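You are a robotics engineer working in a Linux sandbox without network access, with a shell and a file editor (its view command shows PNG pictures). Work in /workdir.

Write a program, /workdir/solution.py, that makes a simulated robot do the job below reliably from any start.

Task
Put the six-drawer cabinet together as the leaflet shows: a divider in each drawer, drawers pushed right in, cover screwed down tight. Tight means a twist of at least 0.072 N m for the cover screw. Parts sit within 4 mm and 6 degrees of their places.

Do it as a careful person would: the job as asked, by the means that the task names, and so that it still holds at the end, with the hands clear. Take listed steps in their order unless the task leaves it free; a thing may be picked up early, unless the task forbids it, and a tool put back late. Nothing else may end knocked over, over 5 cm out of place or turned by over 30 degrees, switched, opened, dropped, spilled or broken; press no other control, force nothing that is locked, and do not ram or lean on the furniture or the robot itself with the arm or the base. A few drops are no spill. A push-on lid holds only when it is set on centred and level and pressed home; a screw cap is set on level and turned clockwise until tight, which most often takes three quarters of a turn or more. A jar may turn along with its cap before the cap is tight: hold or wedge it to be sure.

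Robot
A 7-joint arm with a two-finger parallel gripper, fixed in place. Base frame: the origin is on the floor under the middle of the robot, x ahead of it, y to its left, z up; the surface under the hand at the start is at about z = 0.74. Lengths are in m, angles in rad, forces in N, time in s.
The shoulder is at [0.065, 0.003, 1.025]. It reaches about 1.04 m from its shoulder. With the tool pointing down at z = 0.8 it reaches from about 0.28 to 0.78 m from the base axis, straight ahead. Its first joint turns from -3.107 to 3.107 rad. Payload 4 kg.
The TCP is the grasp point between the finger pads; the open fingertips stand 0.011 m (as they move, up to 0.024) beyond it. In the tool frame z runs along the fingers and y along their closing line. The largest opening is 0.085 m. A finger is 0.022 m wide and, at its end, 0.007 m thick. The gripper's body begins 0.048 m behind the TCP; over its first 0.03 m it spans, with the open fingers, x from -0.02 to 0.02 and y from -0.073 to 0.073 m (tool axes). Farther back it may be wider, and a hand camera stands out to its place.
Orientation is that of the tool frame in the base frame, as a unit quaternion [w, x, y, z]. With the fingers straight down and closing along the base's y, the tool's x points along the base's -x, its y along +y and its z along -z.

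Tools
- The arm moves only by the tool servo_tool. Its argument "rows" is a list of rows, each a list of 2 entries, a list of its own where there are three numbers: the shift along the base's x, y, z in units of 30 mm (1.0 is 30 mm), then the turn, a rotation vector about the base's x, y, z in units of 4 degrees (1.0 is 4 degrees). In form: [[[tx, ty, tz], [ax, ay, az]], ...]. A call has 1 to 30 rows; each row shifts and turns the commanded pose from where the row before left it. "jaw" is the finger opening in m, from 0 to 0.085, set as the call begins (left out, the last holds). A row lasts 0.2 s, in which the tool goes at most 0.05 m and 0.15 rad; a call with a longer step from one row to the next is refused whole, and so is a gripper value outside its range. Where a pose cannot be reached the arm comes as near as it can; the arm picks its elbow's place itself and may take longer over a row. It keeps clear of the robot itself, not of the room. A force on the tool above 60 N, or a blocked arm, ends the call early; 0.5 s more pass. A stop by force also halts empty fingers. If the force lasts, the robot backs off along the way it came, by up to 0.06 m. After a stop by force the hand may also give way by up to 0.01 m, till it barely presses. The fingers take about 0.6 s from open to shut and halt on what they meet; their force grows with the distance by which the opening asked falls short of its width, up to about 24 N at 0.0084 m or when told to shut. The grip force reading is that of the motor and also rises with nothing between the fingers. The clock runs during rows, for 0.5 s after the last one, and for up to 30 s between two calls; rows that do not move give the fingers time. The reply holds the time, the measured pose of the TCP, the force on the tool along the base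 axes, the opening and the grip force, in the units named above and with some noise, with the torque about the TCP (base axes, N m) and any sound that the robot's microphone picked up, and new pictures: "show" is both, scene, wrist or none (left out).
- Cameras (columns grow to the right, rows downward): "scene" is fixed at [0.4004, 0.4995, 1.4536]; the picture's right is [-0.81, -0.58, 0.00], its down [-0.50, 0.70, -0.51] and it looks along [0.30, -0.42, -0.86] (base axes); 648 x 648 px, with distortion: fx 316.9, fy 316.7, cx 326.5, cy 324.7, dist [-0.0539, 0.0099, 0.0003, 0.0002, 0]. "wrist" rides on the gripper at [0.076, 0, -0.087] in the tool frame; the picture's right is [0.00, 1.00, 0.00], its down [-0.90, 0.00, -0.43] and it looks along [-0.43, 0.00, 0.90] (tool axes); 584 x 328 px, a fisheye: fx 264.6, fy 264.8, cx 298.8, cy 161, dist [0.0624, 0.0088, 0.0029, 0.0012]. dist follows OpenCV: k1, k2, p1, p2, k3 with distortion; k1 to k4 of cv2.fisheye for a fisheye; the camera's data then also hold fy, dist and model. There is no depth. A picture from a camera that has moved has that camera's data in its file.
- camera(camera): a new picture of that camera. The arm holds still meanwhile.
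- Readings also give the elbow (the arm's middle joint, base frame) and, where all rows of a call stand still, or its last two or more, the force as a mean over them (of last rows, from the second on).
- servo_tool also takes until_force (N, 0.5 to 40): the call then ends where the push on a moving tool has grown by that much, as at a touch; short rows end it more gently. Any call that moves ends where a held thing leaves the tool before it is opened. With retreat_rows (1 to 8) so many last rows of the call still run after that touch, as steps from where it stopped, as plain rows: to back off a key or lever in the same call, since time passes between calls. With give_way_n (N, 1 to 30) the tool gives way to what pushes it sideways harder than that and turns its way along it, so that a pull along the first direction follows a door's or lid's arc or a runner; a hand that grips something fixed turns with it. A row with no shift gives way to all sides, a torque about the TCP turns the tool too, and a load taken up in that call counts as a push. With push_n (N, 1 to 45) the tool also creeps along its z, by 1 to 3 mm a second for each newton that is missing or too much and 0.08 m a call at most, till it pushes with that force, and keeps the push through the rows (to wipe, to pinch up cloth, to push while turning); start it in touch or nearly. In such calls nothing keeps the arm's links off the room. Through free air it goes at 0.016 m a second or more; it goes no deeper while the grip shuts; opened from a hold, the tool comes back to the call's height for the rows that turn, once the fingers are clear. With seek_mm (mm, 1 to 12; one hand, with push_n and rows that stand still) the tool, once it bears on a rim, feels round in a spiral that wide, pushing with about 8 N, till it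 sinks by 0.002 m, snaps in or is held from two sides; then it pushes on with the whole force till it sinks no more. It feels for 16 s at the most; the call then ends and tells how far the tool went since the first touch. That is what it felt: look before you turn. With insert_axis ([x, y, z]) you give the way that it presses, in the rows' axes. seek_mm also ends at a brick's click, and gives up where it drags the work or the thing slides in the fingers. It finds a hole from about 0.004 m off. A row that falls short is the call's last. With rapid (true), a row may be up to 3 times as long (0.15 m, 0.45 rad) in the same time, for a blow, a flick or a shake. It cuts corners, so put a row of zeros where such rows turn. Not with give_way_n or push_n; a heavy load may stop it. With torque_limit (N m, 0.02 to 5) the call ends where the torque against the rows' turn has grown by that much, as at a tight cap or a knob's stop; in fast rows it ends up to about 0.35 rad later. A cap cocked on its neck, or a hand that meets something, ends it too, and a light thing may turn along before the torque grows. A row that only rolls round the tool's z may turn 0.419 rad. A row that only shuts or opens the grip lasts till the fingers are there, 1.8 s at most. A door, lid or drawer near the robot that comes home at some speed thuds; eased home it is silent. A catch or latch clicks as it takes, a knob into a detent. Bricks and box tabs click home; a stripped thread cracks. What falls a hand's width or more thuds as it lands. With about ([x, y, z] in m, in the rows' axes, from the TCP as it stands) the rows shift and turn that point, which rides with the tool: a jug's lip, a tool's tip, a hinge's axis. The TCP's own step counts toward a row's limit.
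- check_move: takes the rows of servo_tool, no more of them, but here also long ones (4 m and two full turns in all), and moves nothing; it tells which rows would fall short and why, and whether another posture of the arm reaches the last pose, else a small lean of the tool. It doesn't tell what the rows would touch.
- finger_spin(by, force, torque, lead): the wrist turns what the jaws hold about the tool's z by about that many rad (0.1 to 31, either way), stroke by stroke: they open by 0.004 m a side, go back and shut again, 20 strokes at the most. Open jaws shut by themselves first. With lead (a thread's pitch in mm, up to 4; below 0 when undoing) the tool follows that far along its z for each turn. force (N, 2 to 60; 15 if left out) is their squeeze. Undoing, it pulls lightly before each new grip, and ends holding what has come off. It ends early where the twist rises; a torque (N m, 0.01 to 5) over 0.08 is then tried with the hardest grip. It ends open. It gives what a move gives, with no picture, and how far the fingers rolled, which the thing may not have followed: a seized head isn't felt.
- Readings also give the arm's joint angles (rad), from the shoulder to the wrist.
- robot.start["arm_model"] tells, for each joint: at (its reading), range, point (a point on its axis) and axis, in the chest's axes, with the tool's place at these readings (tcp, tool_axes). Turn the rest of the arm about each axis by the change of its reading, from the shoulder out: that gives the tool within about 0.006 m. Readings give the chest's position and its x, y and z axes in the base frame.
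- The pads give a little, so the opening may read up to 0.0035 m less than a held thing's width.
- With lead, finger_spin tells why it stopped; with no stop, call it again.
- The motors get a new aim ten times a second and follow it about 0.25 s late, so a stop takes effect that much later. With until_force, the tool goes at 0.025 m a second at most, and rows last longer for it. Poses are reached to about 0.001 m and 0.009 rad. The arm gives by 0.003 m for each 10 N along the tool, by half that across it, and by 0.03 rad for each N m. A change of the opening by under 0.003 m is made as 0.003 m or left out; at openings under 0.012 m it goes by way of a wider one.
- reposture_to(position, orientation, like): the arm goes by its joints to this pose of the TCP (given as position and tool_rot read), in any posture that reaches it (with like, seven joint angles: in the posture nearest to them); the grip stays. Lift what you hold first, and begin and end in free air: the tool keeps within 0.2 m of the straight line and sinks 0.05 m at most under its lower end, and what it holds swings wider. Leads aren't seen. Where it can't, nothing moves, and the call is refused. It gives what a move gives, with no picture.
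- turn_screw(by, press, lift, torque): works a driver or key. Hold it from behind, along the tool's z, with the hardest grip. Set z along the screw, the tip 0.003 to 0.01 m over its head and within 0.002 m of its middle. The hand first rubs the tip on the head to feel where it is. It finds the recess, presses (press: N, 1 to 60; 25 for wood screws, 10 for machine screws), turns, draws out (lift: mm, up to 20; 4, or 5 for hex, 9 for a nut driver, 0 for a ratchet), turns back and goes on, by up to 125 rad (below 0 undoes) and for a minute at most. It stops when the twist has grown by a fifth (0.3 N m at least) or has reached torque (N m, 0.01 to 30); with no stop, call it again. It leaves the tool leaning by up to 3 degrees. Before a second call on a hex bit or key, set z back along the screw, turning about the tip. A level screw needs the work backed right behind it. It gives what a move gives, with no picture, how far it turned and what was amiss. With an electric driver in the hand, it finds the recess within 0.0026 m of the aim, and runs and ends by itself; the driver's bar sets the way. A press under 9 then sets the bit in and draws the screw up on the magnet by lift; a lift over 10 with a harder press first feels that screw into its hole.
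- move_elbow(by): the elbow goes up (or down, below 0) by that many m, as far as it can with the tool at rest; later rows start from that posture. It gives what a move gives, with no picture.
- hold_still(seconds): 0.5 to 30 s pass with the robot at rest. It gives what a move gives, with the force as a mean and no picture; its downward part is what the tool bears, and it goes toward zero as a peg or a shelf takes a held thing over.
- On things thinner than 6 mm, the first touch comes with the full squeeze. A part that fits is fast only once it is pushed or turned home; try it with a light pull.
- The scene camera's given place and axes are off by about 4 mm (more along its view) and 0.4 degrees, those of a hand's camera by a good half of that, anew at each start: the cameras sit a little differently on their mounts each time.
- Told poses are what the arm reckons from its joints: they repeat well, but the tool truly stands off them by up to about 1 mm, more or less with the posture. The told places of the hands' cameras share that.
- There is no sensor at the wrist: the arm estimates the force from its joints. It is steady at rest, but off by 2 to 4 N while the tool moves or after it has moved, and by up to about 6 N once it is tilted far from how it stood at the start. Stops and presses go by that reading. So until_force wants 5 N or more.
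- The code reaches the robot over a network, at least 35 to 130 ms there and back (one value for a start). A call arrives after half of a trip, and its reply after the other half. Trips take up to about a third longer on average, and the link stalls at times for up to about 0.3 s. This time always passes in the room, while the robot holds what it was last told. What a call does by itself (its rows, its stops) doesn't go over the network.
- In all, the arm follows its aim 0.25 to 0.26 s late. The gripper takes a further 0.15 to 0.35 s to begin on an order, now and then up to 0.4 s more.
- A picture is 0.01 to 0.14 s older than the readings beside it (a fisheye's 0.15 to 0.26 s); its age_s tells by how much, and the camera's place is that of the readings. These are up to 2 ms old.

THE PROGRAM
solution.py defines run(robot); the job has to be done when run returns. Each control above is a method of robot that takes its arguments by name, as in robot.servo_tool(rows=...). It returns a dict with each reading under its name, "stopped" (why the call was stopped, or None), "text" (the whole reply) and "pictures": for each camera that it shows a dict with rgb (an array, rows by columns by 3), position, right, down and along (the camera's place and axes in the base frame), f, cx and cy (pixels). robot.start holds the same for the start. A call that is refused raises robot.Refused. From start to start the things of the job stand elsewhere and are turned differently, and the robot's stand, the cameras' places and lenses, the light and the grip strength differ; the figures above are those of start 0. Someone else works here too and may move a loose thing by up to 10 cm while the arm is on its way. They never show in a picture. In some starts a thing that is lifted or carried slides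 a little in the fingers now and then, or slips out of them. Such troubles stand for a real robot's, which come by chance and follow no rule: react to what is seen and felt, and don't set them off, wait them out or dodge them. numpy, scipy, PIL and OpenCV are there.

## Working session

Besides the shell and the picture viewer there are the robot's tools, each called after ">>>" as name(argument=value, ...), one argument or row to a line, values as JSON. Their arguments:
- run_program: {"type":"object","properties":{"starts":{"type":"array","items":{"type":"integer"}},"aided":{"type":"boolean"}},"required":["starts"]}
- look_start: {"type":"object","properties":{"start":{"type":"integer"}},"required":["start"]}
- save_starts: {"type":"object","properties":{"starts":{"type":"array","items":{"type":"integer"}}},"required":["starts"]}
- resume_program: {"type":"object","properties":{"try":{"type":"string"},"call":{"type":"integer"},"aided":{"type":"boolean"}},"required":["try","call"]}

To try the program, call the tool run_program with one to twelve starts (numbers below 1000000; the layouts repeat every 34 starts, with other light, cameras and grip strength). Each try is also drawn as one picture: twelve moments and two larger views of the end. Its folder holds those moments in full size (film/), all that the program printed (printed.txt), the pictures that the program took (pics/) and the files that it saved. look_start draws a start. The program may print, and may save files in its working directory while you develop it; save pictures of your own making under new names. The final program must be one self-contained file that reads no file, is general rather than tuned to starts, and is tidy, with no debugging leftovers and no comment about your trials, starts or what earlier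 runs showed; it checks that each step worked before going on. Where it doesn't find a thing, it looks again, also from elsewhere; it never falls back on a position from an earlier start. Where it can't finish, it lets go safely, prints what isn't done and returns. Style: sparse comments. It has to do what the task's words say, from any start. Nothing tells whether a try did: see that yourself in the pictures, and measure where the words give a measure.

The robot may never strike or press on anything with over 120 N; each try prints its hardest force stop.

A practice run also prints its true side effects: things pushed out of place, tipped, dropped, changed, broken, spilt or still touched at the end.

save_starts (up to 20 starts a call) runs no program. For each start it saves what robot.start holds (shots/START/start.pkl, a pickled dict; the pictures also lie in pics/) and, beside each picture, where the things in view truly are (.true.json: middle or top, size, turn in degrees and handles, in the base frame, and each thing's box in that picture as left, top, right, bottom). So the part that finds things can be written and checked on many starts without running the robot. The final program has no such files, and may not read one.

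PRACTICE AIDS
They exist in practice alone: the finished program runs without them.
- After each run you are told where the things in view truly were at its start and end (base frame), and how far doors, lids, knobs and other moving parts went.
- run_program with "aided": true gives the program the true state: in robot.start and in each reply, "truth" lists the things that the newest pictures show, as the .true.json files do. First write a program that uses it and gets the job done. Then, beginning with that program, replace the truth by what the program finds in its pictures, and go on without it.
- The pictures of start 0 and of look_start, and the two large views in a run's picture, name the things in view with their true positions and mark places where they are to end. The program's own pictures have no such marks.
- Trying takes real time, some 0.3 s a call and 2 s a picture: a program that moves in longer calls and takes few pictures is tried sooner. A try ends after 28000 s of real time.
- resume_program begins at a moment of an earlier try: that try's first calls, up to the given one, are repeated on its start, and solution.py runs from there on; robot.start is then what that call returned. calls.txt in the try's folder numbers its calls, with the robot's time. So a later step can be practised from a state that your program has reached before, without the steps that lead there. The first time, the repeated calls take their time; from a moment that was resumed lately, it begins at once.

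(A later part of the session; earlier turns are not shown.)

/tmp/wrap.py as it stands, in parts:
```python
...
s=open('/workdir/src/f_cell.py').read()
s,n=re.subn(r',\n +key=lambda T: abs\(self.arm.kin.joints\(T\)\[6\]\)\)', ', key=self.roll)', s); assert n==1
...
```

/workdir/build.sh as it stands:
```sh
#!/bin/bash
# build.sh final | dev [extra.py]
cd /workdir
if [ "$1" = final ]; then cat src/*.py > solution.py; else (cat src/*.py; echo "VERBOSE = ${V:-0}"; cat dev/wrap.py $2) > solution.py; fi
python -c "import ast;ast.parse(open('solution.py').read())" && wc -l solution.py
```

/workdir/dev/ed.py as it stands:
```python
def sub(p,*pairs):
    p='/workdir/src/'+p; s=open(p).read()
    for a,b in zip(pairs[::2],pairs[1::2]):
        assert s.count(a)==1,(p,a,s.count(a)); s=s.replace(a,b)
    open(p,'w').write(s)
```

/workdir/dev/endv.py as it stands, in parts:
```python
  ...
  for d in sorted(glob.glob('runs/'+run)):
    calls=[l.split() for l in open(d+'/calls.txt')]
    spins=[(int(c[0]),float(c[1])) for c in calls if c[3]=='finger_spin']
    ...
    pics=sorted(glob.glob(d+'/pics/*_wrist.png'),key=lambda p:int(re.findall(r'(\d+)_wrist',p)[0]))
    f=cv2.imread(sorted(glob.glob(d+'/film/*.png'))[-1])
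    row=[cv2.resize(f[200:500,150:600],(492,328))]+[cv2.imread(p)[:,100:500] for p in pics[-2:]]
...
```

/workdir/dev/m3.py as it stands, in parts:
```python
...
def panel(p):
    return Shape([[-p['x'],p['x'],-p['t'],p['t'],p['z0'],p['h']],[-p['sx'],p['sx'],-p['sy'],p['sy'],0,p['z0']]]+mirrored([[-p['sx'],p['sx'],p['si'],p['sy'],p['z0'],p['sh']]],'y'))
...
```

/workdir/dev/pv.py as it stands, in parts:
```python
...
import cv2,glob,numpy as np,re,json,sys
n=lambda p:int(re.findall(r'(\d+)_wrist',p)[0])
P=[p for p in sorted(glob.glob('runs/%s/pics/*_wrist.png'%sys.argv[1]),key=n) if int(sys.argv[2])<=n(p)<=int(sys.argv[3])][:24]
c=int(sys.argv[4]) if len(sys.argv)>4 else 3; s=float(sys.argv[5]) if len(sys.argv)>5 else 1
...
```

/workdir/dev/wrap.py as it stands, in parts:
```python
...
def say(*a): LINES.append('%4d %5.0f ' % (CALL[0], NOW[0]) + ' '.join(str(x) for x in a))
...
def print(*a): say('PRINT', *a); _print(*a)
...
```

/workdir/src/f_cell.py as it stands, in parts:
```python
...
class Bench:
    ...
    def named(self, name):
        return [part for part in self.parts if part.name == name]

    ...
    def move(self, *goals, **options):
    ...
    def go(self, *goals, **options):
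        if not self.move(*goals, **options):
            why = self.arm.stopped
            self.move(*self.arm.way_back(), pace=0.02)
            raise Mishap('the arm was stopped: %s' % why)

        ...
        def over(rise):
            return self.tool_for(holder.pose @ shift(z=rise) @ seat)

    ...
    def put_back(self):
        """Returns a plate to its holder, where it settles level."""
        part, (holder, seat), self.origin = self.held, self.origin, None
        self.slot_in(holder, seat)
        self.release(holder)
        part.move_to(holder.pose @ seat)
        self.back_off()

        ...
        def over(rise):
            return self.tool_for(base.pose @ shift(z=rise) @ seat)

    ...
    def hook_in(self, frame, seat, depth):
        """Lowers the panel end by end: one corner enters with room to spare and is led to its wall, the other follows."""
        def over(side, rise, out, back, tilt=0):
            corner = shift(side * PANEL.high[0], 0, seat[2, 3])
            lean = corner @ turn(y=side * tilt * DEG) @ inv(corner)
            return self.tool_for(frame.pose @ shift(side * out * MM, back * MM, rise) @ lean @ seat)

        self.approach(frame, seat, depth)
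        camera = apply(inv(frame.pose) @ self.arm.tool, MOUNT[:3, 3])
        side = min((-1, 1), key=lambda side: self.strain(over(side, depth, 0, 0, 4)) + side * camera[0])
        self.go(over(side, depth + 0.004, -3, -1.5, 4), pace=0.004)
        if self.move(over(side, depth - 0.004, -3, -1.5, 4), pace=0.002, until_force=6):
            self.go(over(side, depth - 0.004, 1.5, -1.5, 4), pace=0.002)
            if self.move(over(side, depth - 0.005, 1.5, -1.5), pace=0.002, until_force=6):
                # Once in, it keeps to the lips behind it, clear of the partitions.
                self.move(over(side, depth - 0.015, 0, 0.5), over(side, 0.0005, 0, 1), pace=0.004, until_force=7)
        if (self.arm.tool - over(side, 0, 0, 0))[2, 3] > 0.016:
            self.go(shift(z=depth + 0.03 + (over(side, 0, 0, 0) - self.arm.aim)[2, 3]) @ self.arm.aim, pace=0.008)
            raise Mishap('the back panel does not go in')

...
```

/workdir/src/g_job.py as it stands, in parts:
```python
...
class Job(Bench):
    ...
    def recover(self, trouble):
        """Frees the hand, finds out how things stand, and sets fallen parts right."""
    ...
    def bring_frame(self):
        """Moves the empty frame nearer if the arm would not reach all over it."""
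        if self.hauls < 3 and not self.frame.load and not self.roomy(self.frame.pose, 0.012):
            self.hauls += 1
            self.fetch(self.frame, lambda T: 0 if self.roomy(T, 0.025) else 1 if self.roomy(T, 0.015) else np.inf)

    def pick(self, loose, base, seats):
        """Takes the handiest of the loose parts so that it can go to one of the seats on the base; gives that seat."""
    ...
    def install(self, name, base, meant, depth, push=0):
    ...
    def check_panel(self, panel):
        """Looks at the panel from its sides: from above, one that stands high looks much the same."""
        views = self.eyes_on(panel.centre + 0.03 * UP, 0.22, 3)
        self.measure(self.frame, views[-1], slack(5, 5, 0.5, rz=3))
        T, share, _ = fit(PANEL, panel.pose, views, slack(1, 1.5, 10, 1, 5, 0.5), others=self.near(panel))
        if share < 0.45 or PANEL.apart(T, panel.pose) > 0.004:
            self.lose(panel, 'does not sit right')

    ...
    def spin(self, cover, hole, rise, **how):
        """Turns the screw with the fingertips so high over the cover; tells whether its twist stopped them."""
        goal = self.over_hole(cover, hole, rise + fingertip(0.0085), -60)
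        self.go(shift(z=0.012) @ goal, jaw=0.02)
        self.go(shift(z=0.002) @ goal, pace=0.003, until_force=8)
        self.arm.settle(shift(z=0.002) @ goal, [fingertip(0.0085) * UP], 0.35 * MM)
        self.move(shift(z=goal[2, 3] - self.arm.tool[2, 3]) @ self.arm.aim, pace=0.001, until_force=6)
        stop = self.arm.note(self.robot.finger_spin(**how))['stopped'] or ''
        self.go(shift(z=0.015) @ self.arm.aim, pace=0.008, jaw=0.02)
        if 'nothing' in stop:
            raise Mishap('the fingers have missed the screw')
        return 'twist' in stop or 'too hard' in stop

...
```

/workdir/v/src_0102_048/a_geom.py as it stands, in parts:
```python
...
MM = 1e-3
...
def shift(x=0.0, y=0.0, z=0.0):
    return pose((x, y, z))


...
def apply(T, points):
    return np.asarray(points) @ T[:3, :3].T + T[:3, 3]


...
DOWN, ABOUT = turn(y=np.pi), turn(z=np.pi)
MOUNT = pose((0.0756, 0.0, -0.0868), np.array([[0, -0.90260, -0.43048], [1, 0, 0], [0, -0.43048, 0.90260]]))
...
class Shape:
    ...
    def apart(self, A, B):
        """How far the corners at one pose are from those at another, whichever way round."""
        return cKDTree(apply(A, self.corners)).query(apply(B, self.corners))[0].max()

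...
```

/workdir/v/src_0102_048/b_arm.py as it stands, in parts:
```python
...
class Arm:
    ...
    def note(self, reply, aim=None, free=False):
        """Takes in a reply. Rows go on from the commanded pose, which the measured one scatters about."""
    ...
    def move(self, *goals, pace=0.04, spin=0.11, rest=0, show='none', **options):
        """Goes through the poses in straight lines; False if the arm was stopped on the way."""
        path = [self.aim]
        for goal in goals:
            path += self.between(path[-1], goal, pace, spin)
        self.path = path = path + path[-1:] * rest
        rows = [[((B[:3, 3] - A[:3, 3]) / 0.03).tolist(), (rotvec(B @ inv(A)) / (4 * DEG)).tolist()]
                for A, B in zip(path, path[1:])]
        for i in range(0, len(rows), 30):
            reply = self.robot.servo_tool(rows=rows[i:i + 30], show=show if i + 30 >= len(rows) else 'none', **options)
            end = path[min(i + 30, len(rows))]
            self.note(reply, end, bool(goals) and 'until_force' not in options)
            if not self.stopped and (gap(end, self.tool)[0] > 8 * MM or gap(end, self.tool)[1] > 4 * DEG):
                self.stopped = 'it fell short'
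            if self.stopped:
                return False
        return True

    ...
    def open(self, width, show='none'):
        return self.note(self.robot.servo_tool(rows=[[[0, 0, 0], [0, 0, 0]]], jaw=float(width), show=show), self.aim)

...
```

>>> run_program(
  starts=[35,55,126,22,121,25],
  aided=true,
)

```text
start 35: the program ran to its end; ended at 139 s after 39 calls; force stops 0; side effects: none; picture: runs/051_start35/film.png
truly, at the start (base frame, m): cabinet frame middle [0.571, -0.048, 0.786], turned 87.0 degrees; cabinet back panel middle [0.5, -0.283, 0.78], turned -92.0 degrees; cabinet shelf middle [0.632, -0.304, 0.758], turned -58.0 degrees; blue plastic drawer middle [0.42, 0.225, 0.756], turned -84.0 degrees; white divider middle [0.378, 0.138, 0.758], turned -92.0 degrees; blue plastic drawer middle [0.418, 0.411, 0.756], turned -57.0 degrees; white divider middle [0.412, 0.137, 0.758], turned -92.0 degrees; blue plastic drawer middle [0.572, 0.297, 0.756], turned -96.0 degrees; white divider middle [0.446, 0.136, 0.758], turned -92.0 degrees; yellow plastic drawer middle [0.403, 0.301, 0.756], turned -92.0 degrees; white divider middle [0.48, 0.135, 0.758], turned -92.0 degrees; yellow plastic drawer middle [0.569, 0.218, 0.756], turned -90.0 degrees; white divider middle [0.514, 0.134, 0.758], turned -92.0 degrees; yellow plastic drawer middle [0.597, 0.446, 0.756], turned 100.0 degrees; white divider middle [0.548, 0.133, 0.758], turned -92.0 degrees; cabinet cover middle [0.377, -0.164, 0.762], turned -107.0 degrees
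truly, at the end (base frame, m): cabinet frame middle [0.571, -0.048, 0.786], turned 87.0 degrees; cabinet back panel middle [0.52, -0.045, 0.791], turned -93.0 degrees; cabinet shelf middle [0.632, -0.304, 0.758], turned -58.0 degrees; blue plastic drawer middle [0.42, 0.225, 0.756], turned -84.0 degrees; white divider middle [0.378, 0.138, 0.758], turned -92.0 degrees; blue plastic drawer middle [0.418, 0.411, 0.756], turned -57.0 degrees; white divider middle [0.412, 0.137, 0.758], turned -92.0 degrees; blue plastic drawer middle [0.572, 0.297, 0.756], turned -96.0 degrees; white divider middle [0.446, 0.136, 0.758], turned -92.0 degrees; yellow plastic drawer middle [0.403, 0.301, 0.756], turned -92.0 degrees; white divider middle [0.48, 0.135, 0.758], turned -92.0 degrees; yellow plastic drawer middle [0.569, 0.218, 0.756], turned -90.0 degrees; white divider middle [0.514, 0.134, 0.758], turned -92.0 degrees; yellow plastic drawer middle [0.597, 0.446, 0.756], turned 100.0 degrees; white divider middle [0.548, 0.133, 0.758], turned -92.0 degrees; cabinet cover middle [0.377, -0.164, 0.762], turned -107.0 degrees

start 55: the program ran to its end; ended at 140 s after 39 calls; force stops 0; side effects: none; picture: runs/051_start55/film.png
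truly, at the start (base frame, m): cabinet frame middle [0.684, 0.055, 0.786], turned -115.0 degrees; cabinet back panel middle [0.599, -0.185, 0.78], turned -94.0 degrees; cabinet shelf middle [0.739, -0.199, 0.758], turned -113.0 degrees; blue plastic drawer middle [0.473, 0.318, 0.756], turned -92.0 degrees; white divider middle [0.429, 0.222, 0.758], turned -92.0 degrees; blue plastic drawer middle [0.506, 0.557, 0.756], turned -158.0 degrees; white divider middle [0.463, 0.221, 0.758], turned -92.0 degrees; blue plastic drawer middle [0.679, 0.429, 0.756], turned -88.0 degrees; white divider middle [0.497, 0.22, 0.758], turned -92.0 degrees; yellow plastic drawer middle [0.465, 0.429, 0.756], turned -86.0 degrees; white divider middle [0.531, 0.219, 0.758], turned -92.0 degrees; yellow plastic drawer middle [0.74, 0.288, 0.756], turned -61.0 degrees; white divider middle [0.565, 0.218, 0.758], turned -92.0 degrees; yellow plastic drawer middle [0.715, 0.559, 0.756], turned -104.0 degrees; white divider middle [0.599, 0.217, 0.758], turned -92.0 degrees; cabinet cover middle [0.483, -0.194, 0.762], turned -99.0 degrees
truly, at the end (base frame, m): cabinet frame middle [0.684, 0.054, 0.786], turned -115.0 degrees; cabinet back panel middle [0.731, 0.033, 0.791], turned -115.0 degrees; cabinet shelf middle [0.739, -0.199, 0.758], turned -113.0 degrees; blue plastic drawer middle [0.473, 0.318, 0.756], turned -92.0 degrees; white divider middle [0.429, 0.222, 0.758], turned -92.0 degrees; blue plastic drawer middle [0.506, 0.557, 0.756], turned -158.0 degrees; white divider middle [0.463, 0.221, 0.758], turned -92.0 degrees; blue plastic drawer middle [0.679, 0.429, 0.756], turned -88.0 degrees; white divider middle [0.497, 0.22, 0.758], turned -92.0 degrees; yellow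 plastic drawer middle [0.465, 0.429, 0.756], turned -86.0 degrees; white divider middle [0.531, 0.219, 0.758], turned -92.0 degrees; yellow plastic drawer middle [0.74, 0.288, 0.756], turned -61.0 degrees; white divider middle [0.565, 0.218, 0.758], turned -92.0 degrees; yellow plastic drawer middle [0.715, 0.559, 0.756], turned -104.0 degrees; white divider middle [0.599, 0.217, 0.758], turned -92.0 degrees; cabinet cover middle [0.483, -0.194, 0.762], turned -99.0 degrees

start 126: the program ran to its end; ended at 137 s after 38 calls; force stops 0; side effects: none; picture: runs/051_start126/film.png
truly, at the start (base frame, m): cabinet frame middle [0.465, 0.111, 0.786], turned 9.0 degrees; cabinet back panel middle [0.549, -0.166, 0.78], turned -116.0 degrees; cabinet shelf middle [0.704, -0.12, 0.758], turned 85.0 degrees; blue plastic drawer middle [0.406, 0.347, 0.756], turned -86.0 degrees; white divider middle [0.353, 0.238, 0.758], turned -82.0 degrees; blue plastic drawer middle [0.401, 0.588, 0.756], turned 106.0 degrees; white divider middle [0.387, 0.242, 0.758], turned -82.0 degrees; blue plastic drawer middle [0.645, 0.442, 0.756], turned -84.0 degrees; white divider middle [0.42, 0.247, 0.758], turned -82.0 degrees; yellow plastic drawer middle [0.421, 0.453, 0.756], turned -122.0 degrees; white divider middle [0.454, 0.252, 0.758], turned -82.0 degrees; yellow plastic drawer middle [0.561, 0.351, 0.756], turned -98.0 degrees; white divider middle [0.488, 0.256, 0.758], turned -82.0 degrees; yellow plastic drawer middle [0.651, 0.562, 0.756], turned -166.0 degrees; white divider middle [0.521, 0.261, 0.758], turned -82.0 degrees; cabinet cover middle [0.383, -0.133, 0.762], turned -92.0 degrees
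truly, at the end (base frame, m): cabinet frame middle [0.465, 0.111, 0.786], turned 9.0 degrees; cabinet back panel middle [0.457, 0.162, 0.791], turned -170.0 degrees; cabinet shelf middle [0.704, -0.12, 0.758], turned 85.0 degrees; blue plastic drawer middle [0.406, 0.347, 0.756], turned -86.0 degrees; white divider middle [0.353, 0.238, 0.758], turned -82.0 degrees; blue plastic drawer middle [0.401, 0.588, 0.756], turned 106.0 degrees; white divider middle [0.387, 0.242, 0.758], turned -82.0 degrees; blue plastic drawer middle [0.645, 0.442, 0.756], turned -84.0 degrees; white divider middle [0.42, 0.247, 0.758], turned -82.0 degrees; yellow plastic drawer middle [0.421, 0.453, 0.756], turned -122.0 degrees; white divider middle [0.454, 0.252, 0.758], turned -82.0 degrees; yellow plastic drawer middle [0.561, 0.351, 0.756], turned -98.0 degrees; white divider middle [0.488, 0.256, 0.758], turned -82.0 degrees; yellow plastic drawer middle [0.651, 0.562, 0.756], turned -166.0 degrees; white divider middle [0.521, 0.261, 0.758], turned -82.0 degrees; cabinet cover middle [0.383, -0.133, 0.762], turned -92.0 degrees

start 22: the program ran to its end; ended at 191 s after 51 calls; force stops 0; side effects: none; picture: runs/051_start22/film.png
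truly, at the start (base frame, m): cabinet frame middle [0.74, -0.074, 0.786], turned 8.0 degrees; cabinet back panel middle [0.591, -0.315, 0.78], turned -107.0 degrees; cabinet shelf middle [0.803, -0.272, 0.758], turned -109.0 degrees; blue plastic drawer middle [0.562, 0.219, 0.756], turned -86.0 degrees; white divider middle [0.537, 0.105, 0.758], turned -80.0 degrees; blue plastic drawer middle [0.552, 0.408, 0.756], turned -123.0 degrees; white divider middle [0.57, 0.111, 0.758], turned -80.0 degrees; blue plastic drawer middle [0.69, 0.297, 0.756], turned -96.0 degrees; white divider middle [0.603, 0.117, 0.758], turned -80.0 degrees; yellow plastic drawer middle [0.559, 0.301, 0.756], turned -90.0 degrees; white divider middle [0.637, 0.123, 0.758], turned -80.0 degrees; yellow plastic drawer middle [0.719, 0.218, 0.756], turned -90.0 degrees; white divider middle [0.67, 0.129, 0.758], turned -80.0 degrees; yellow plastic drawer middle [0.691, 0.445, 0.756], turned -13.0 degrees; white divider middle [0.704, 0.135, 0.758], turned -80.0 degrees; cabinet cover middle [0.545, -0.078, 0.762], turned 89.0 degrees
truly, at the end (base frame, m): cabinet frame middle [0.689, -0.038, 0.786], turned 83.0 degrees; cabinet back panel middle [0.637, -0.032, 0.791], turned 83.0 degrees; cabinet shelf middle [0.803, -0.272, 0.758], turned -109.0 degrees; blue plastic drawer middle [0.562, 0.219, 0.756], turned -86.0 degrees; white divider middle [0.537, 0.105, 0.758], turned -80.0 degrees; blue plastic drawer middle [0.552, 0.408, 0.756], turned -123.0 degrees; white divider middle [0.57, 0.111, 0.758], turned -80.0 degrees; blue plastic drawer middle [0.69, 0.297, 0.756], turned -96.0 degrees; white divider middle [0.603, 0.117, 0.758], turned -80.0 degrees; yellow plastic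 drawer middle [0.559, 0.301, 0.756], turned -90.0 degrees; white divider middle [0.637, 0.123, 0.758], turned -80.0 degrees; yellow plastic drawer middle [0.719, 0.218, 0.756], turned -90.0 degrees; white divider middle [0.67, 0.129, 0.758], turned -80.0 degrees; yellow plastic drawer middle [0.691, 0.445, 0.756], turned -13.0 degrees; white divider middle [0.704, 0.135, 0.758], turned -80.0 degrees; cabinet cover middle [0.545, -0.078, 0.762], turned 89.0 degrees

start 121: the program ran to its end; ended at 151 s after 39 calls; force stops 0; side effects: none; picture: runs/051_start121/film.png
truly, at the start (base frame, m): cabinet frame middle [0.573, 0.078, 0.786], turned 175.0 degrees; cabinet back panel middle [0.587, -0.167, 0.78], turned -92.0 degrees; cabinet shelf middle [0.711, -0.117, 0.758], turned -71.0 degrees; blue plastic drawer middle [0.472, 0.299, 0.756], turned -91.0 degrees; white divider middle [0.438, 0.199, 0.758], turned -85.0 degrees; blue plastic drawer middle [0.546, 0.522, 0.756], turned 123.0 degrees; white divider middle [0.472, 0.203, 0.758], turned -85.0 degrees; blue plastic drawer middle [0.751, 0.409, 0.756], turned -97.0 degrees; white divider middle [0.506, 0.206, 0.758], turned -85.0 degrees; yellow plastic drawer middle [0.515, 0.396, 0.756], turned -109.0 degrees; white divider middle [0.54, 0.209, 0.758], turned -85.0 degrees; yellow plastic drawer middle [0.704, 0.33, 0.756], turned -89.0 degrees; white divider middle [0.574, 0.212, 0.758], turned -85.0 degrees; yellow plastic drawer middle [0.711, 0.53, 0.756], turned 16.0 degrees; white divider middle [0.608, 0.216, 0.758], turned -85.0 degrees; cabinet cover middle [0.472, -0.208, 0.762], turned -90.0 degrees
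truly, at the end (base frame, m): cabinet frame middle [0.573, 0.078, 0.786], turned 175.0 degrees; cabinet back panel middle [0.569, 0.027, 0.791], turned -5.0 degrees; cabinet shelf middle [0.711, -0.117, 0.758], turned -71.0 degrees; blue plastic drawer middle [0.472, 0.299, 0.756], turned -91.0 degrees; white divider middle [0.438, 0.199, 0.758], turned -85.0 degrees; blue plastic drawer middle [0.546, 0.522, 0.756], turned 123.0 degrees; white divider middle [0.472, 0.203, 0.758], turned -85.0 degrees; blue plastic drawer middle [0.751, 0.409, 0.756], turned -97.0 degrees; white divider middle [0.506, 0.206, 0.758], turned -85.0 degrees; yellow plastic drawer middle [0.515, 0.396, 0.756], turned -109.0 degrees; white divider middle [0.54, 0.209, 0.758], turned -85.0 degrees; yellow plastic drawer middle [0.704, 0.33, 0.756], turned -89.0 degrees; white divider middle [0.574, 0.212, 0.758], turned -85.0 degrees; yellow plastic drawer middle [0.711, 0.53, 0.756], turned 16.0 degrees; white divider middle [0.608, 0.216, 0.758], turned -85.0 degrees; cabinet cover middle [0.472, -0.208, 0.762], turned -90.0 degrees

start 25: the program ran to its end; ended at 145 s after 39 calls; force stops 0; side effects: none; picture: runs/051_start25/film.png
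truly, at the start (base frame, m): cabinet frame middle [0.487, 0.081, 0.786], turned -162.0 degrees; cabinet back panel middle [0.547, -0.179, 0.78], turned -89.0 degrees; cabinet shelf middle [0.643, -0.199, 0.758], turned -90.0 degrees; blue plastic drawer middle [0.466, 0.319, 0.756], turned -86.0 degrees; white divider middle [0.394, 0.238, 0.758], turned -89.0 degrees; blue plastic drawer middle [0.482, 0.524, 0.756], turned -88.0 degrees; white divider middle [0.428, 0.239, 0.758], turned -89.0 degrees; blue plastic drawer middle [0.661, 0.407, 0.756], turned -105.0 degrees; white divider middle [0.462, 0.24, 0.758], turned -89.0 degrees; yellow plastic drawer middle [0.468, 0.417, 0.756], turned -78.0 degrees; white divider middle [0.496, 0.24, 0.758], turned -89.0 degrees; yellow plastic drawer middle [0.623, 0.325, 0.756], turned -90.0 degrees; white divider middle [0.53, 0.241, 0.758], turned -89.0 degrees; yellow plastic drawer middle [0.646, 0.513, 0.756], turned 93.0 degrees; white divider middle [0.564, 0.242, 0.758], turned -89.0 degrees; cabinet cover middle [0.428, -0.191, 0.762], turned -98.0 degrees
truly, at the end (base frame, m): cabinet frame middle [0.487, 0.081, 0.786], turned -162.0 degrees; cabinet back panel middle [0.503, 0.032, 0.791], turned 18.0 degrees; cabinet shelf middle [0.643, -0.199, 0.758], turned -90.0 degrees; blue plastic drawer middle [0.466, 0.319, 0.756], turned -86.0 degrees; white divider middle [0.394, 0.238, 0.758], turned -89.0 degrees; blue plastic drawer middle [0.482, 0.524, 0.756], turned -88.0 degrees; white divider middle [0.428, 0.239, 0.758], turned -89.0 degrees; blue plastic drawer middle [0.661, 0.407, 0.756], turned -105.0 degrees; white divider middle [0.462, 0.24, 0.758], turned -89.0 degrees; yellow plastic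 drawer middle [0.468, 0.417, 0.756], turned -78.0 degrees; white divider middle [0.496, 0.24, 0.758], turned -89.0 degrees; yellow plastic drawer middle [0.623, 0.325, 0.756], turned -90.0 degrees; white divider middle [0.53, 0.241, 0.758], turned -89.0 degrees; yellow plastic drawer middle [0.646, 0.513, 0.756], turned 93.0 degrees; white divider middle [0.564, 0.242, 0.758], turned -89.0 degrees; cabinet cover middle [0.428, -0.191, 0.762], turned -98.0 degrees
```

```bash
cd /workdir; for r in runs/051_*; do echo $r; sed -n '/hook_in/,/release/p' $r/log.txt | grep "mv\|touch\|MISH" | tail -5 | cut -c19-105; grep "PANEL" $r/log.txt | tail -2 | cut -c15-90; done
```

```text
runs/051_start121
rr (0.2 -0.3 0.5 | -0.1 0.0 0.2) z172.8 F [1.2, -0.4, -2.7] w4.1 q-0.4 -0.4
rr (0.4 -0.3 0.4 | -0.1 0.2 0.2) z164.7 F [0.8, 0.6, 0.7] w4.1 q-0.4 -0.4
rr (0.8 -0.3 0.9 | 0.0 -0.1 0.2) z165.2 F [1.6, 1.1, -0.1] w4.1 q-0.4 -0.4
rr (0.6 -0.3 0.7 | -0.3 0.1 0.2) z156.5 F [2.8, 0.1, 1.0] w4.1 q-0.4 -0.4
rr (0.7 0.2 0.1 | -0.3 0.2 0.2) z89.0 F [-0.3, 0.4, 0.6] w4.1 q-0.4 -0.4
fit 106 PANEL (-0.8 0.3 -0.0 | -0.0 -0.0 0.1) 0.93/71
fit 120 PANEL (-0.1 0.2 0.1 | 0.3 0.2 -0.0) 0.86/364
runs/051_start126
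rr (0.3 0.6 0.3 | 0.2 -0.1 0.1) z171.4 F [0.6, 0.0, 0.1] w4.1 q0.2 -0.1
rr (0.3 0.7 0.3 | 0.2 0.0 -0.0) z163.4 F [0.4, 0.4, 0.6] w4.1 q0.2 -0.1
rr (0.7 0.4 0.8 | 0.2 -0.2 0.1) z163.9 F [2.3, 0.9, 0.2] w4.1 q0.2 -0.1
rr (0.8 0.8 0.1 | -0.2 0.1 -0.0) z154.7 F [3.1, 0.0, 2.0] w4.1 q0.2 -0.1
rr (0.7 -0.6 0.5 | -0.2 0.2 -0.0) z88.2 F [1.4, -0.4, 0.7] w4.1 q0.2 -0.0
fit 104 PANEL (0.7 -0.1 0.0 | 0.0 0.0 0.2) 0.91/80
fit 118 PANEL (-0.2 0.5 0.5 | -0.4 -0.2 -0.0) 0.81/351
runs/051_start22
rr (0.2 -0.0 1.1 | 0.1 0.3 0.0) z171.4 F [0.6, 0.3, -0.7] w4.1 q-0.7 1.1
rr (0.2 -0.1 0.6 | -0.1 0.3 0.0) z162.9 F [1.2, 0.0, -0.4] w4.1 q-0.7 1.1
rr (-0.1 0.4 0.4 | 0.2 0.2 0.0) z162.7 F [0.3, 1.4, -0.7] w4.1 q-0.7 1.2
rr (-0.4 -0.0 1.0 | 0.3 0.1 0.3) z155.0 F [0.4, 2.0, 0.4] w4.1 q-0.7 1.1
rr (0.4 -0.7 0.3 | 0.2 0.0 0.3) z87.4 F [2.9, -0.9, 0.7] w4.1 q-0.7 1.1
fit 136 PANEL (0.7 0.4 0.0 | -0.0 0.0 -0.0) 0.88/80
fit 152 PANEL (0.7 -1.0 2.5 | -0.5 0.0 0.1) 0.76/348
runs/051_start25
rr (0.1 0.0 1.2 | -0.2 -0.1 -0.1) z171.6 F [0.8, -1.5, -1.0] w4.1 q-0.5 -0.0
rr (-0.2 0.6 0.7 | -0.2 0.0 -0.1) z163.1 F [1.4, -1.1, -0.1] w4.1 q-0.5 -0.0
rr (0.5 0.2 0.7 | -0.2 -0.1 -0.1) z163.1 F [1.5, -0.4, 1.3] w4.1 q-0.5 -0.0
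rr (0.4 0.4 0.4 | 0.1 0.2 -0.0) z154.4 F [-1.3, -1.6, -1.8] w4.1 q-0.5 -0.1
rr (0.1 0.8 0.7 | 0.1 0.0 -0.0) z87.8 F [-0.4, -0.3, -1.2] w4.1 q-0.5 -0.1
fit 106 PANEL (0.1 -0.3 -0.0 | 0.0 0.0 -0.2) 0.95/80
fit 120 PANEL (-0.2 0.4 0.1 | 0.4 -0.2 0.1) 0.78/366
runs/051_start35
rr (0.1 0.1 0.1 | 0.0 -0.1 0.0) z171.7 F [-0.8, -0.7, -1.6] w4.0 q0.0 -1.6
rr (0.6 -0.1 0.1 | 0.0 -0.1 0.0) z163.7 F [-0.7, -1.1, -1.7] w4.0 q0.0 -1.6
rr (0.0 -1.0 -0.2 | -0.2 -0.1 0.0) z163.4 F [-0.4, -2.5, -1.3] w4.0 q0.0 -1.6
rr (0.7 -0.9 -0.4 | -0.2 0.0 -0.1) z154.9 F [-0.7, -5.9, 0.5] w4.0 q0.0 -1.5
rr (1.0 0.2 -0.5 | 0.1 0.1 0.0) z87.9 F [-1.1, -1.6, -0.1] w4.0 q0.0 -1.5
fit 106 PANEL (-0.8 -0.5 0.0 | 0.0 -0.0 0.4) 0.84/126
fit 120 PANEL (0.4 -0.9 2.0 | -0.6 -0.2 -0.2) 0.80/351
runs/051_start55
rr (0.3 0.2 -0.3 | -0.0 0.1 0.0) z167.5 F [0.3, -1.7, -0.8] w4.0 q0.3 -1.9
rr (0.5 0.1 0.6 | 0.1 0.1 -0.1) z160.4 F [0.1, -2.3, -0.4] w4.0 q0.3 -1.9
rr (0.3 0.5 0.7 | 0.4 -0.0 -0.1) z160.5 F [0.7, -0.2, -0.6] w4.0 q0.3 -1.9
rr (0.9 0.3 0.1 | -0.0 0.3 -0.3) z154.5 F [1.5, 0.6, -1.1] w4.0 q0.3 -1.9
rr (-0.6 0.3 -0.2 | -0.1 0.2 -0.0) z87.3 F [-1.0, 1.0, 0.3] w4.0 q0.3 -1.9
fit 106 PANEL (0.8 0.3 0.0 | -0.0 0.0 -0.3) 0.87/126
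fit 120 PANEL (-0.7 0.4 -0.1 | 0.5 0.0 0.2) 0.82/342
```

```bash
cd /workdir; python - <<'E'
exec(open('dev/ed.py').read())
sub('f_cell.py',"self.go(over(side, depth - 0.004, 1.5, -1.5, 4), pace=0.002)","self.go(over(side, depth - 0.004, 1.2, -1.5, 4), pace=0.002)",
"if self.move(over(side, depth - 0.005, 1.5, -1.5), pace=0.002, until_force=6):","if self.move(over(side, depth - 0.005, 1.2, -1.5), pace=0.002, until_force=7):")
sub('g_job.py',"PANEL.apart(T, panel.pose) > 0.004","PANEL.apart(T, panel.pose) > 0.005")
E
cat > dev/m19.py <<'E'
def MAIN(robot):
    J = Job(robot); trouble = None; ERR = [0]
    ap = Job.approach
    def approach(s, base, seat, *a):
        ap(s, base, seat, *a); cam = np.sign(apply(inv(s.hold), MOUNT[:3, 3])[0]); s.hold = s.hold @ shift(cam * ERR[0] * MM)
    Job.approach = approach
    meant = shift(0, 0.0515, 0.0156); J.recover(None); J.bring_frame()
    for ERR[0] in (1.5, -1.5, 2.5, 5.5, -3.5, 0):
        try:
            if not J.held: seat = J.pick(J.named('back panel'), J.frame, [meant, meant @ ABOUT]); hold = J.hold
            J.hook_in(J.frame, seat, 0.0724); say('TRIAL', ERR[0], 'ok')
            J.go(shift(z=0.1) @ J.arm.aim, pace=0.008); J.hold = hold
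        except Mishap as e:
            say('TRIAL', ERR[0], e); J.recover(e)
    if J.held: J.put_back()
    ERR[0] = 0; J.check_panel(J.install('back panel', J.frame, meant, 0.0724)); say('RESULT ok')
E
V=1 ./build.sh dev dev/m19.py
```

```text
2348 solution.py
```

>>> run_program(
  starts=[35,55],
  aided=true,
)

```text
start 35: the program ran to its end; ended at 410 s after 154 calls; force stops 0; side effects: none; picture: runs/052_start35/film.png
truly, at the start (base frame, m): cabinet frame middle [0.571, -0.048, 0.786], turned 87.0 degrees; cabinet back panel middle [0.5, -0.283, 0.78], turned -92.0 degrees; cabinet shelf middle [0.632, -0.304, 0.758], turned -58.0 degrees; blue plastic drawer middle [0.42, 0.225, 0.756], turned -84.0 degrees; white divider middle [0.378, 0.138, 0.758], turned -92.0 degrees; blue plastic drawer middle [0.418, 0.411, 0.756], turned -57.0 degrees; white divider middle [0.412, 0.137, 0.758], turned -92.0 degrees; blue plastic drawer middle [0.572, 0.297, 0.756], turned -96.0 degrees; white divider middle [0.446, 0.136, 0.758], turned -92.0 degrees; yellow plastic drawer middle [0.403, 0.301, 0.756], turned -92.0 degrees; white divider middle [0.48, 0.135, 0.758], turned -92.0 degrees; yellow plastic drawer middle [0.569, 0.218, 0.756], turned -90.0 degrees; white divider middle [0.514, 0.134, 0.758], turned -92.0 degrees; yellow plastic drawer middle [0.597, 0.446, 0.756], turned 100.0 degrees; white divider middle [0.548, 0.133, 0.758], turned -92.0 degrees; cabinet cover middle [0.377, -0.164, 0.762], turned -107.0 degrees
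truly, at the end (base frame, m): cabinet frame middle [0.57, -0.048, 0.786], turned 87.0 degrees; cabinet back panel middle [0.519, -0.045, 0.791], turned -93.0 degrees; cabinet shelf middle [0.632, -0.304, 0.758], turned -58.0 degrees; blue plastic drawer middle [0.42, 0.225, 0.756], turned -84.0 degrees; white divider middle [0.378, 0.138, 0.758], turned -92.0 degrees; blue plastic drawer middle [0.418, 0.411, 0.756], turned -57.0 degrees; white divider middle [0.412, 0.137, 0.758], turned -92.0 degrees; blue plastic drawer middle [0.572, 0.297, 0.756], turned -96.0 degrees; white divider middle [0.446, 0.136, 0.758], turned -92.0 degrees; yellow plastic drawer middle [0.403, 0.301, 0.756], turned -92.0 degrees; white divider middle [0.48, 0.135, 0.758], turned -92.0 degrees; yellow plastic drawer middle [0.569, 0.218, 0.756], turned -90.0 degrees; white divider middle [0.514, 0.134, 0.758], turned -92.0 degrees; yellow plastic drawer middle [0.597, 0.446, 0.756], turned 100.0 degrees; white divider middle [0.548, 0.133, 0.758], turned -92.0 degrees; cabinet cover middle [0.377, -0.164, 0.762], turned -107.0 degrees

start 55: the program ran to its end; ended at 186 s after 61 calls; force stops 0; side effects: none; picture: runs/052_start55/film.png
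truly, at the start (base frame, m): cabinet frame middle [0.684, 0.055, 0.786], turned -115.0 degrees; cabinet back panel middle [0.599, -0.185, 0.78], turned -94.0 degrees; cabinet shelf middle [0.739, -0.199, 0.758], turned -113.0 degrees; blue plastic drawer middle [0.473, 0.318, 0.756], turned -92.0 degrees; white divider middle [0.429, 0.222, 0.758], turned -92.0 degrees; blue plastic drawer middle [0.506, 0.557, 0.756], turned -158.0 degrees; white divider middle [0.463, 0.221, 0.758], turned -92.0 degrees; blue plastic drawer middle [0.679, 0.429, 0.756], turned -88.0 degrees; white divider middle [0.497, 0.22, 0.758], turned -92.0 degrees; yellow plastic drawer middle [0.465, 0.429, 0.756], turned -86.0 degrees; white divider middle [0.531, 0.219, 0.758], turned -92.0 degrees; yellow plastic drawer middle [0.74, 0.288, 0.756], turned -61.0 degrees; white divider middle [0.565, 0.218, 0.758], turned -92.0 degrees; yellow plastic drawer middle [0.715, 0.559, 0.756], turned -104.0 degrees; white divider middle [0.599, 0.217, 0.758], turned -92.0 degrees; cabinet cover middle [0.483, -0.194, 0.762], turned -99.0 degrees
truly, at the end (base frame, m): cabinet frame middle [0.684, 0.054, 0.786], turned -115.0 degrees; cabinet back panel middle [0.6, -0.185, 0.78], turned -93.0 degrees; cabinet shelf middle [0.739, -0.199, 0.758], turned -113.0 degrees; blue plastic drawer middle [0.473, 0.318, 0.756], turned -92.0 degrees; white divider middle [0.429, 0.222, 0.758], turned -92.0 degrees; blue plastic drawer middle [0.506, 0.557, 0.756], turned -158.0 degrees; white divider middle [0.463, 0.221, 0.758], turned -92.0 degrees; blue plastic drawer middle [0.679, 0.429, 0.756], turned -88.0 degrees; white divider middle [0.497, 0.22, 0.758], turned -92.0 degrees; yellow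 plastic drawer middle [0.465, 0.429, 0.756], turned -86.0 degrees; white divider middle [0.531, 0.219, 0.758], turned -92.0 degrees; yellow plastic drawer middle [0.74, 0.288, 0.756], turned -61.0 degrees; white divider middle [0.565, 0.218, 0.758], turned -92.0 degrees; yellow plastic drawer middle [0.715, 0.559, 0.756], turned -104.0 degrees; white divider middle [0.599, 0.217, 0.758], turned -92.0 degrees; cabinet cover middle [0.483, -0.194, 0.762], turned -99.0 degrees
pped: %s' % why) <run_path>.Mishap: the arm was stopped: it fell short
```

```bash
cd /workdir; for r in runs/052_*; do echo $r; sed -n '/hook_in/,$p' $r/log.txt | grep "touch\|MISH\|TRIAL\|end \|put_back\|RESULT\|  !" | cut -c1-5,12-105; done; sed -n '/put_back/,$p' runs/052_start55/log.txt | cut -c1-330
```

```text
runs/052_start35
  27    end -1.2
  28    end -0.0
  33 TRIAL 1.5 ok
  35    end -1.2
  36    end -0.0
  41 TRIAL -1.5 ok
  43    end -1.1
  44    end -0.1
  49 TRIAL 2.5 ok
  51    end -1.3
  52    end -0.2
  57   touch row 15 z109.9
  58   MISHAP in hook_in the back panel does not go in
  58 TRIAL 5.5 the back panel does not go in
  58 put_back
  64   touch row 3: z98.4
  65   ! servo_tool z92 stopped in row 3: it sank and bears again, or is held from t the tool went 
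  79   touch row 5: z92.6
  80   ! servo_tool z74 stopped in row 3: it sank and bears again, or is held from t the tool went 
 104    end inf
 104   MISHAP in hook_in the back panel has slid in the fingers
 104 TRIAL -3.5 the back panel has slid in the fingers
 104 put_back
 121    end 4.0
 121   MISHAP in hook_in the back panel has slid in the fingers
 121 TRIAL 0 the back panel has slid in the fingers
 121 put_back
 128   touch row 5: z90.6
 129   ! servo_tool z76 stopped in row 3: it sank and bears again, or is held from t the tool went 
 142    end -0.7
 143    end -0.0
 154 RESULT ok
runs/052_start55
  27    end -1.1
  28    end 0.1
  33 TRIAL 1.5 ok
  35    end -1.1
  36    end 0.1
  41 TRIAL -1.5 ok
  43    end -0.9
  44    end -0.3
  49 TRIAL 2.5 ok
  51    end -4.1
  51   MISHAP in hook_in the back panel has slid in the fingers
  51 TRIAL 5.5 the back panel has slid in the fingers
  51 put_back
  57   touch row 8: z78.9
  58   ! servo_tool z76  the tool went since the first touch: [-0.0003, 0.0033, -0.003]
  61   MISHAP in put_back the arm was stopped: it fell short
  51   154 put_back
  51   154 slot_in stand 
  52   158    mv err (-1.0 0.2 -0.2 | -0.0 -0.1 -0.2) z135.4 F [-0.3, 0.3, -0.7] w4.0 q0.2 -1.2
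  52   158    fit 151 PANEL (-0.0 -0.1 -0.0 | -0.0 -0.0 -0.3) 0.48/39
  52   158    fit 152 STAND (-0.2 0.1 0.1 | -0.0 0.0 0.2) 0.89/144
  53   160    mv err (-0.3 -0.2 0.3 | -0.0 -0.0 -0.1) z108.0 F [-0.6, 0.3, 0.0] w4.0 q0.2 -1.2
  53   160    fit 156 STAND (0.0 -0.2 -0.0 | 0.0 -0.0 0.2) 0.69/138
  54   161    mv err (-0.4 -0.1 -0.8 | -0.0 0.1 -0.3) z96.9 F [-0.5, 0.1, -0.6] w4.0 q0.2 -1.2
  56   162    settle 0.48 -> 0.23 in 2
  57   165   touch row 8: z78.9
  57   165    mv err (0.1 -0.0 4.2 | -0.1 0.0 0.1) z78.9 F [-0.6, -0.4, -0.2] w4.0 q0.2 -1.1
  58   182   ! servo_tool z76  the tool went since the first touch: [-0.0003, 0.0033, -0.003]
  58   182 release stand
  60   185    mv err (0.0 3.9 -9.5 | -0.1 -0.4 0.2) z124.4 F [0.0, -1.2, -0.6] w16.0 q0.2 -1.1
  61   186    mv err (0.1 0.1 0.4 | 0.1 0.4 -0.4) z79.3 F [-0.6, -0.6, -0.2] w16.0 q0.2 -1.1
  61   186   MISHAP in put_back the arm was stopped: it fell short
  61   186 END  File "solution.py", line 1581, in back_off return self.look(self.arm.within_reach(self.arm.aim @ shift(z=-0.055)), pace=0.015, **options) ~~~~~~~~~^^^^^^^^^^^^^^^^^^^^^^^^^^^^^^^^^^^^^^^^^^^^^^^^^^^^^^^^^^^^^^^^^^^^^^^^^^^^^^ File "solution.py", line 1233, in look self.go(*goals, rest=2, show='wrist', **options) 
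  61   186 cpu 20 MB 257
```

```bash
cd /workdir; python - <<'E'
exec(open('dev/ed.py').read())
sub('b_arm.py',"            self.note(reply, end, bool(goals) and 'until_force' not in options)","            self.note(reply, None if 'push_n' in options else end, bool(goals) and 'until_force' not in options)")
E
cp -r src v/src_0102_052
python - <<'E'
import glob,cv2,numpy as np,re
rows=[]
for d in sorted(glob.glob('runs/049_*')):
    if d.endswith('35'): continue
    f=cv2.imread(d+'/film.png'); pics=sorted(glob.glob(d+'/pics/*_wrist.png'),key=lambda p:int(re.findall(r'(\d+)_wrist',p)[0]))
    s=cv2.imread(sorted(glob.glob(d+'/film/*.png'))[-1]); h=s.shape[0]
    im=np.hstack([cv2.resize(s[int(.33*h):int(.75*h),int(.25*h):int(.85*h)],(360,252),interpolation=cv2.INTER_CUBIC),cv2.resize(cv2.imread(pics[-1])[:,140:470],(254,252))])
    cv2.putText(im,d[-2:],(5,20),0,0.7,(0,0,255),2); rows.append(im)
    calls=[l.split() for l in open(d+'/calls.txt')]; print(d[-2:],sum(c[3]=='finger_spin' for c in calls),end='; ')
cv2.imwrite('v/a.png',np.vstack([np.hstack(rows[i:i+3]) for i in range(0,9,3)]))
E
```

```text
36 10; 40 10; 41 10; 42 10; 43 11; 44 11; 49 9; 50 10; 51 9; 
```

View /workdir/v/a.png

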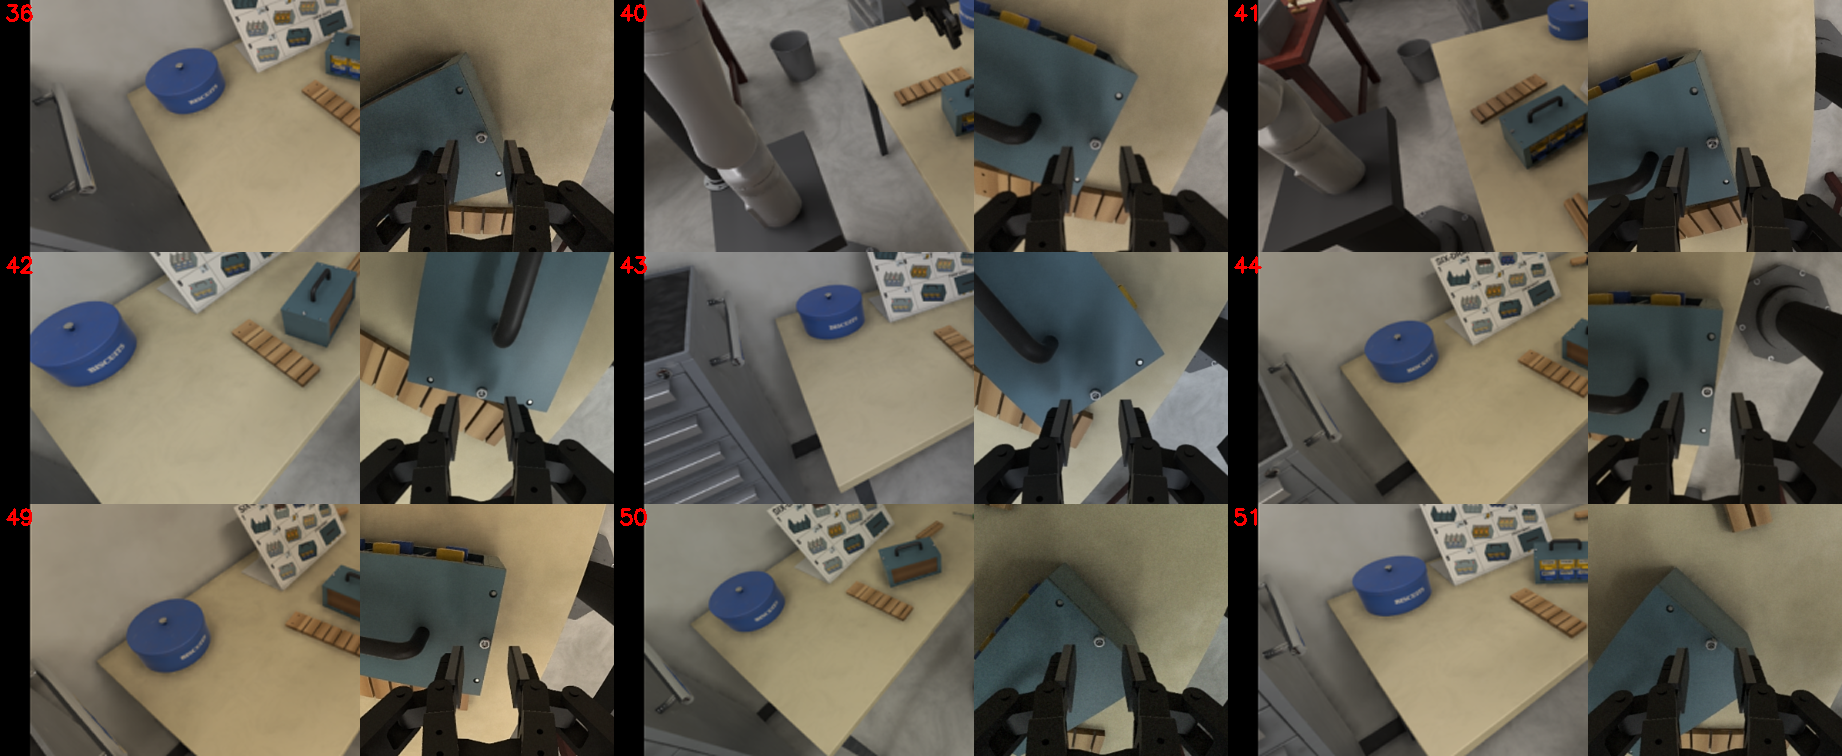

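```bash
cd /workdir; ./build.sh final; cp solution.py v/final_053.py; awk 'length>125' solution.py | wc -l
```

```text
2181 solution.py
0
```

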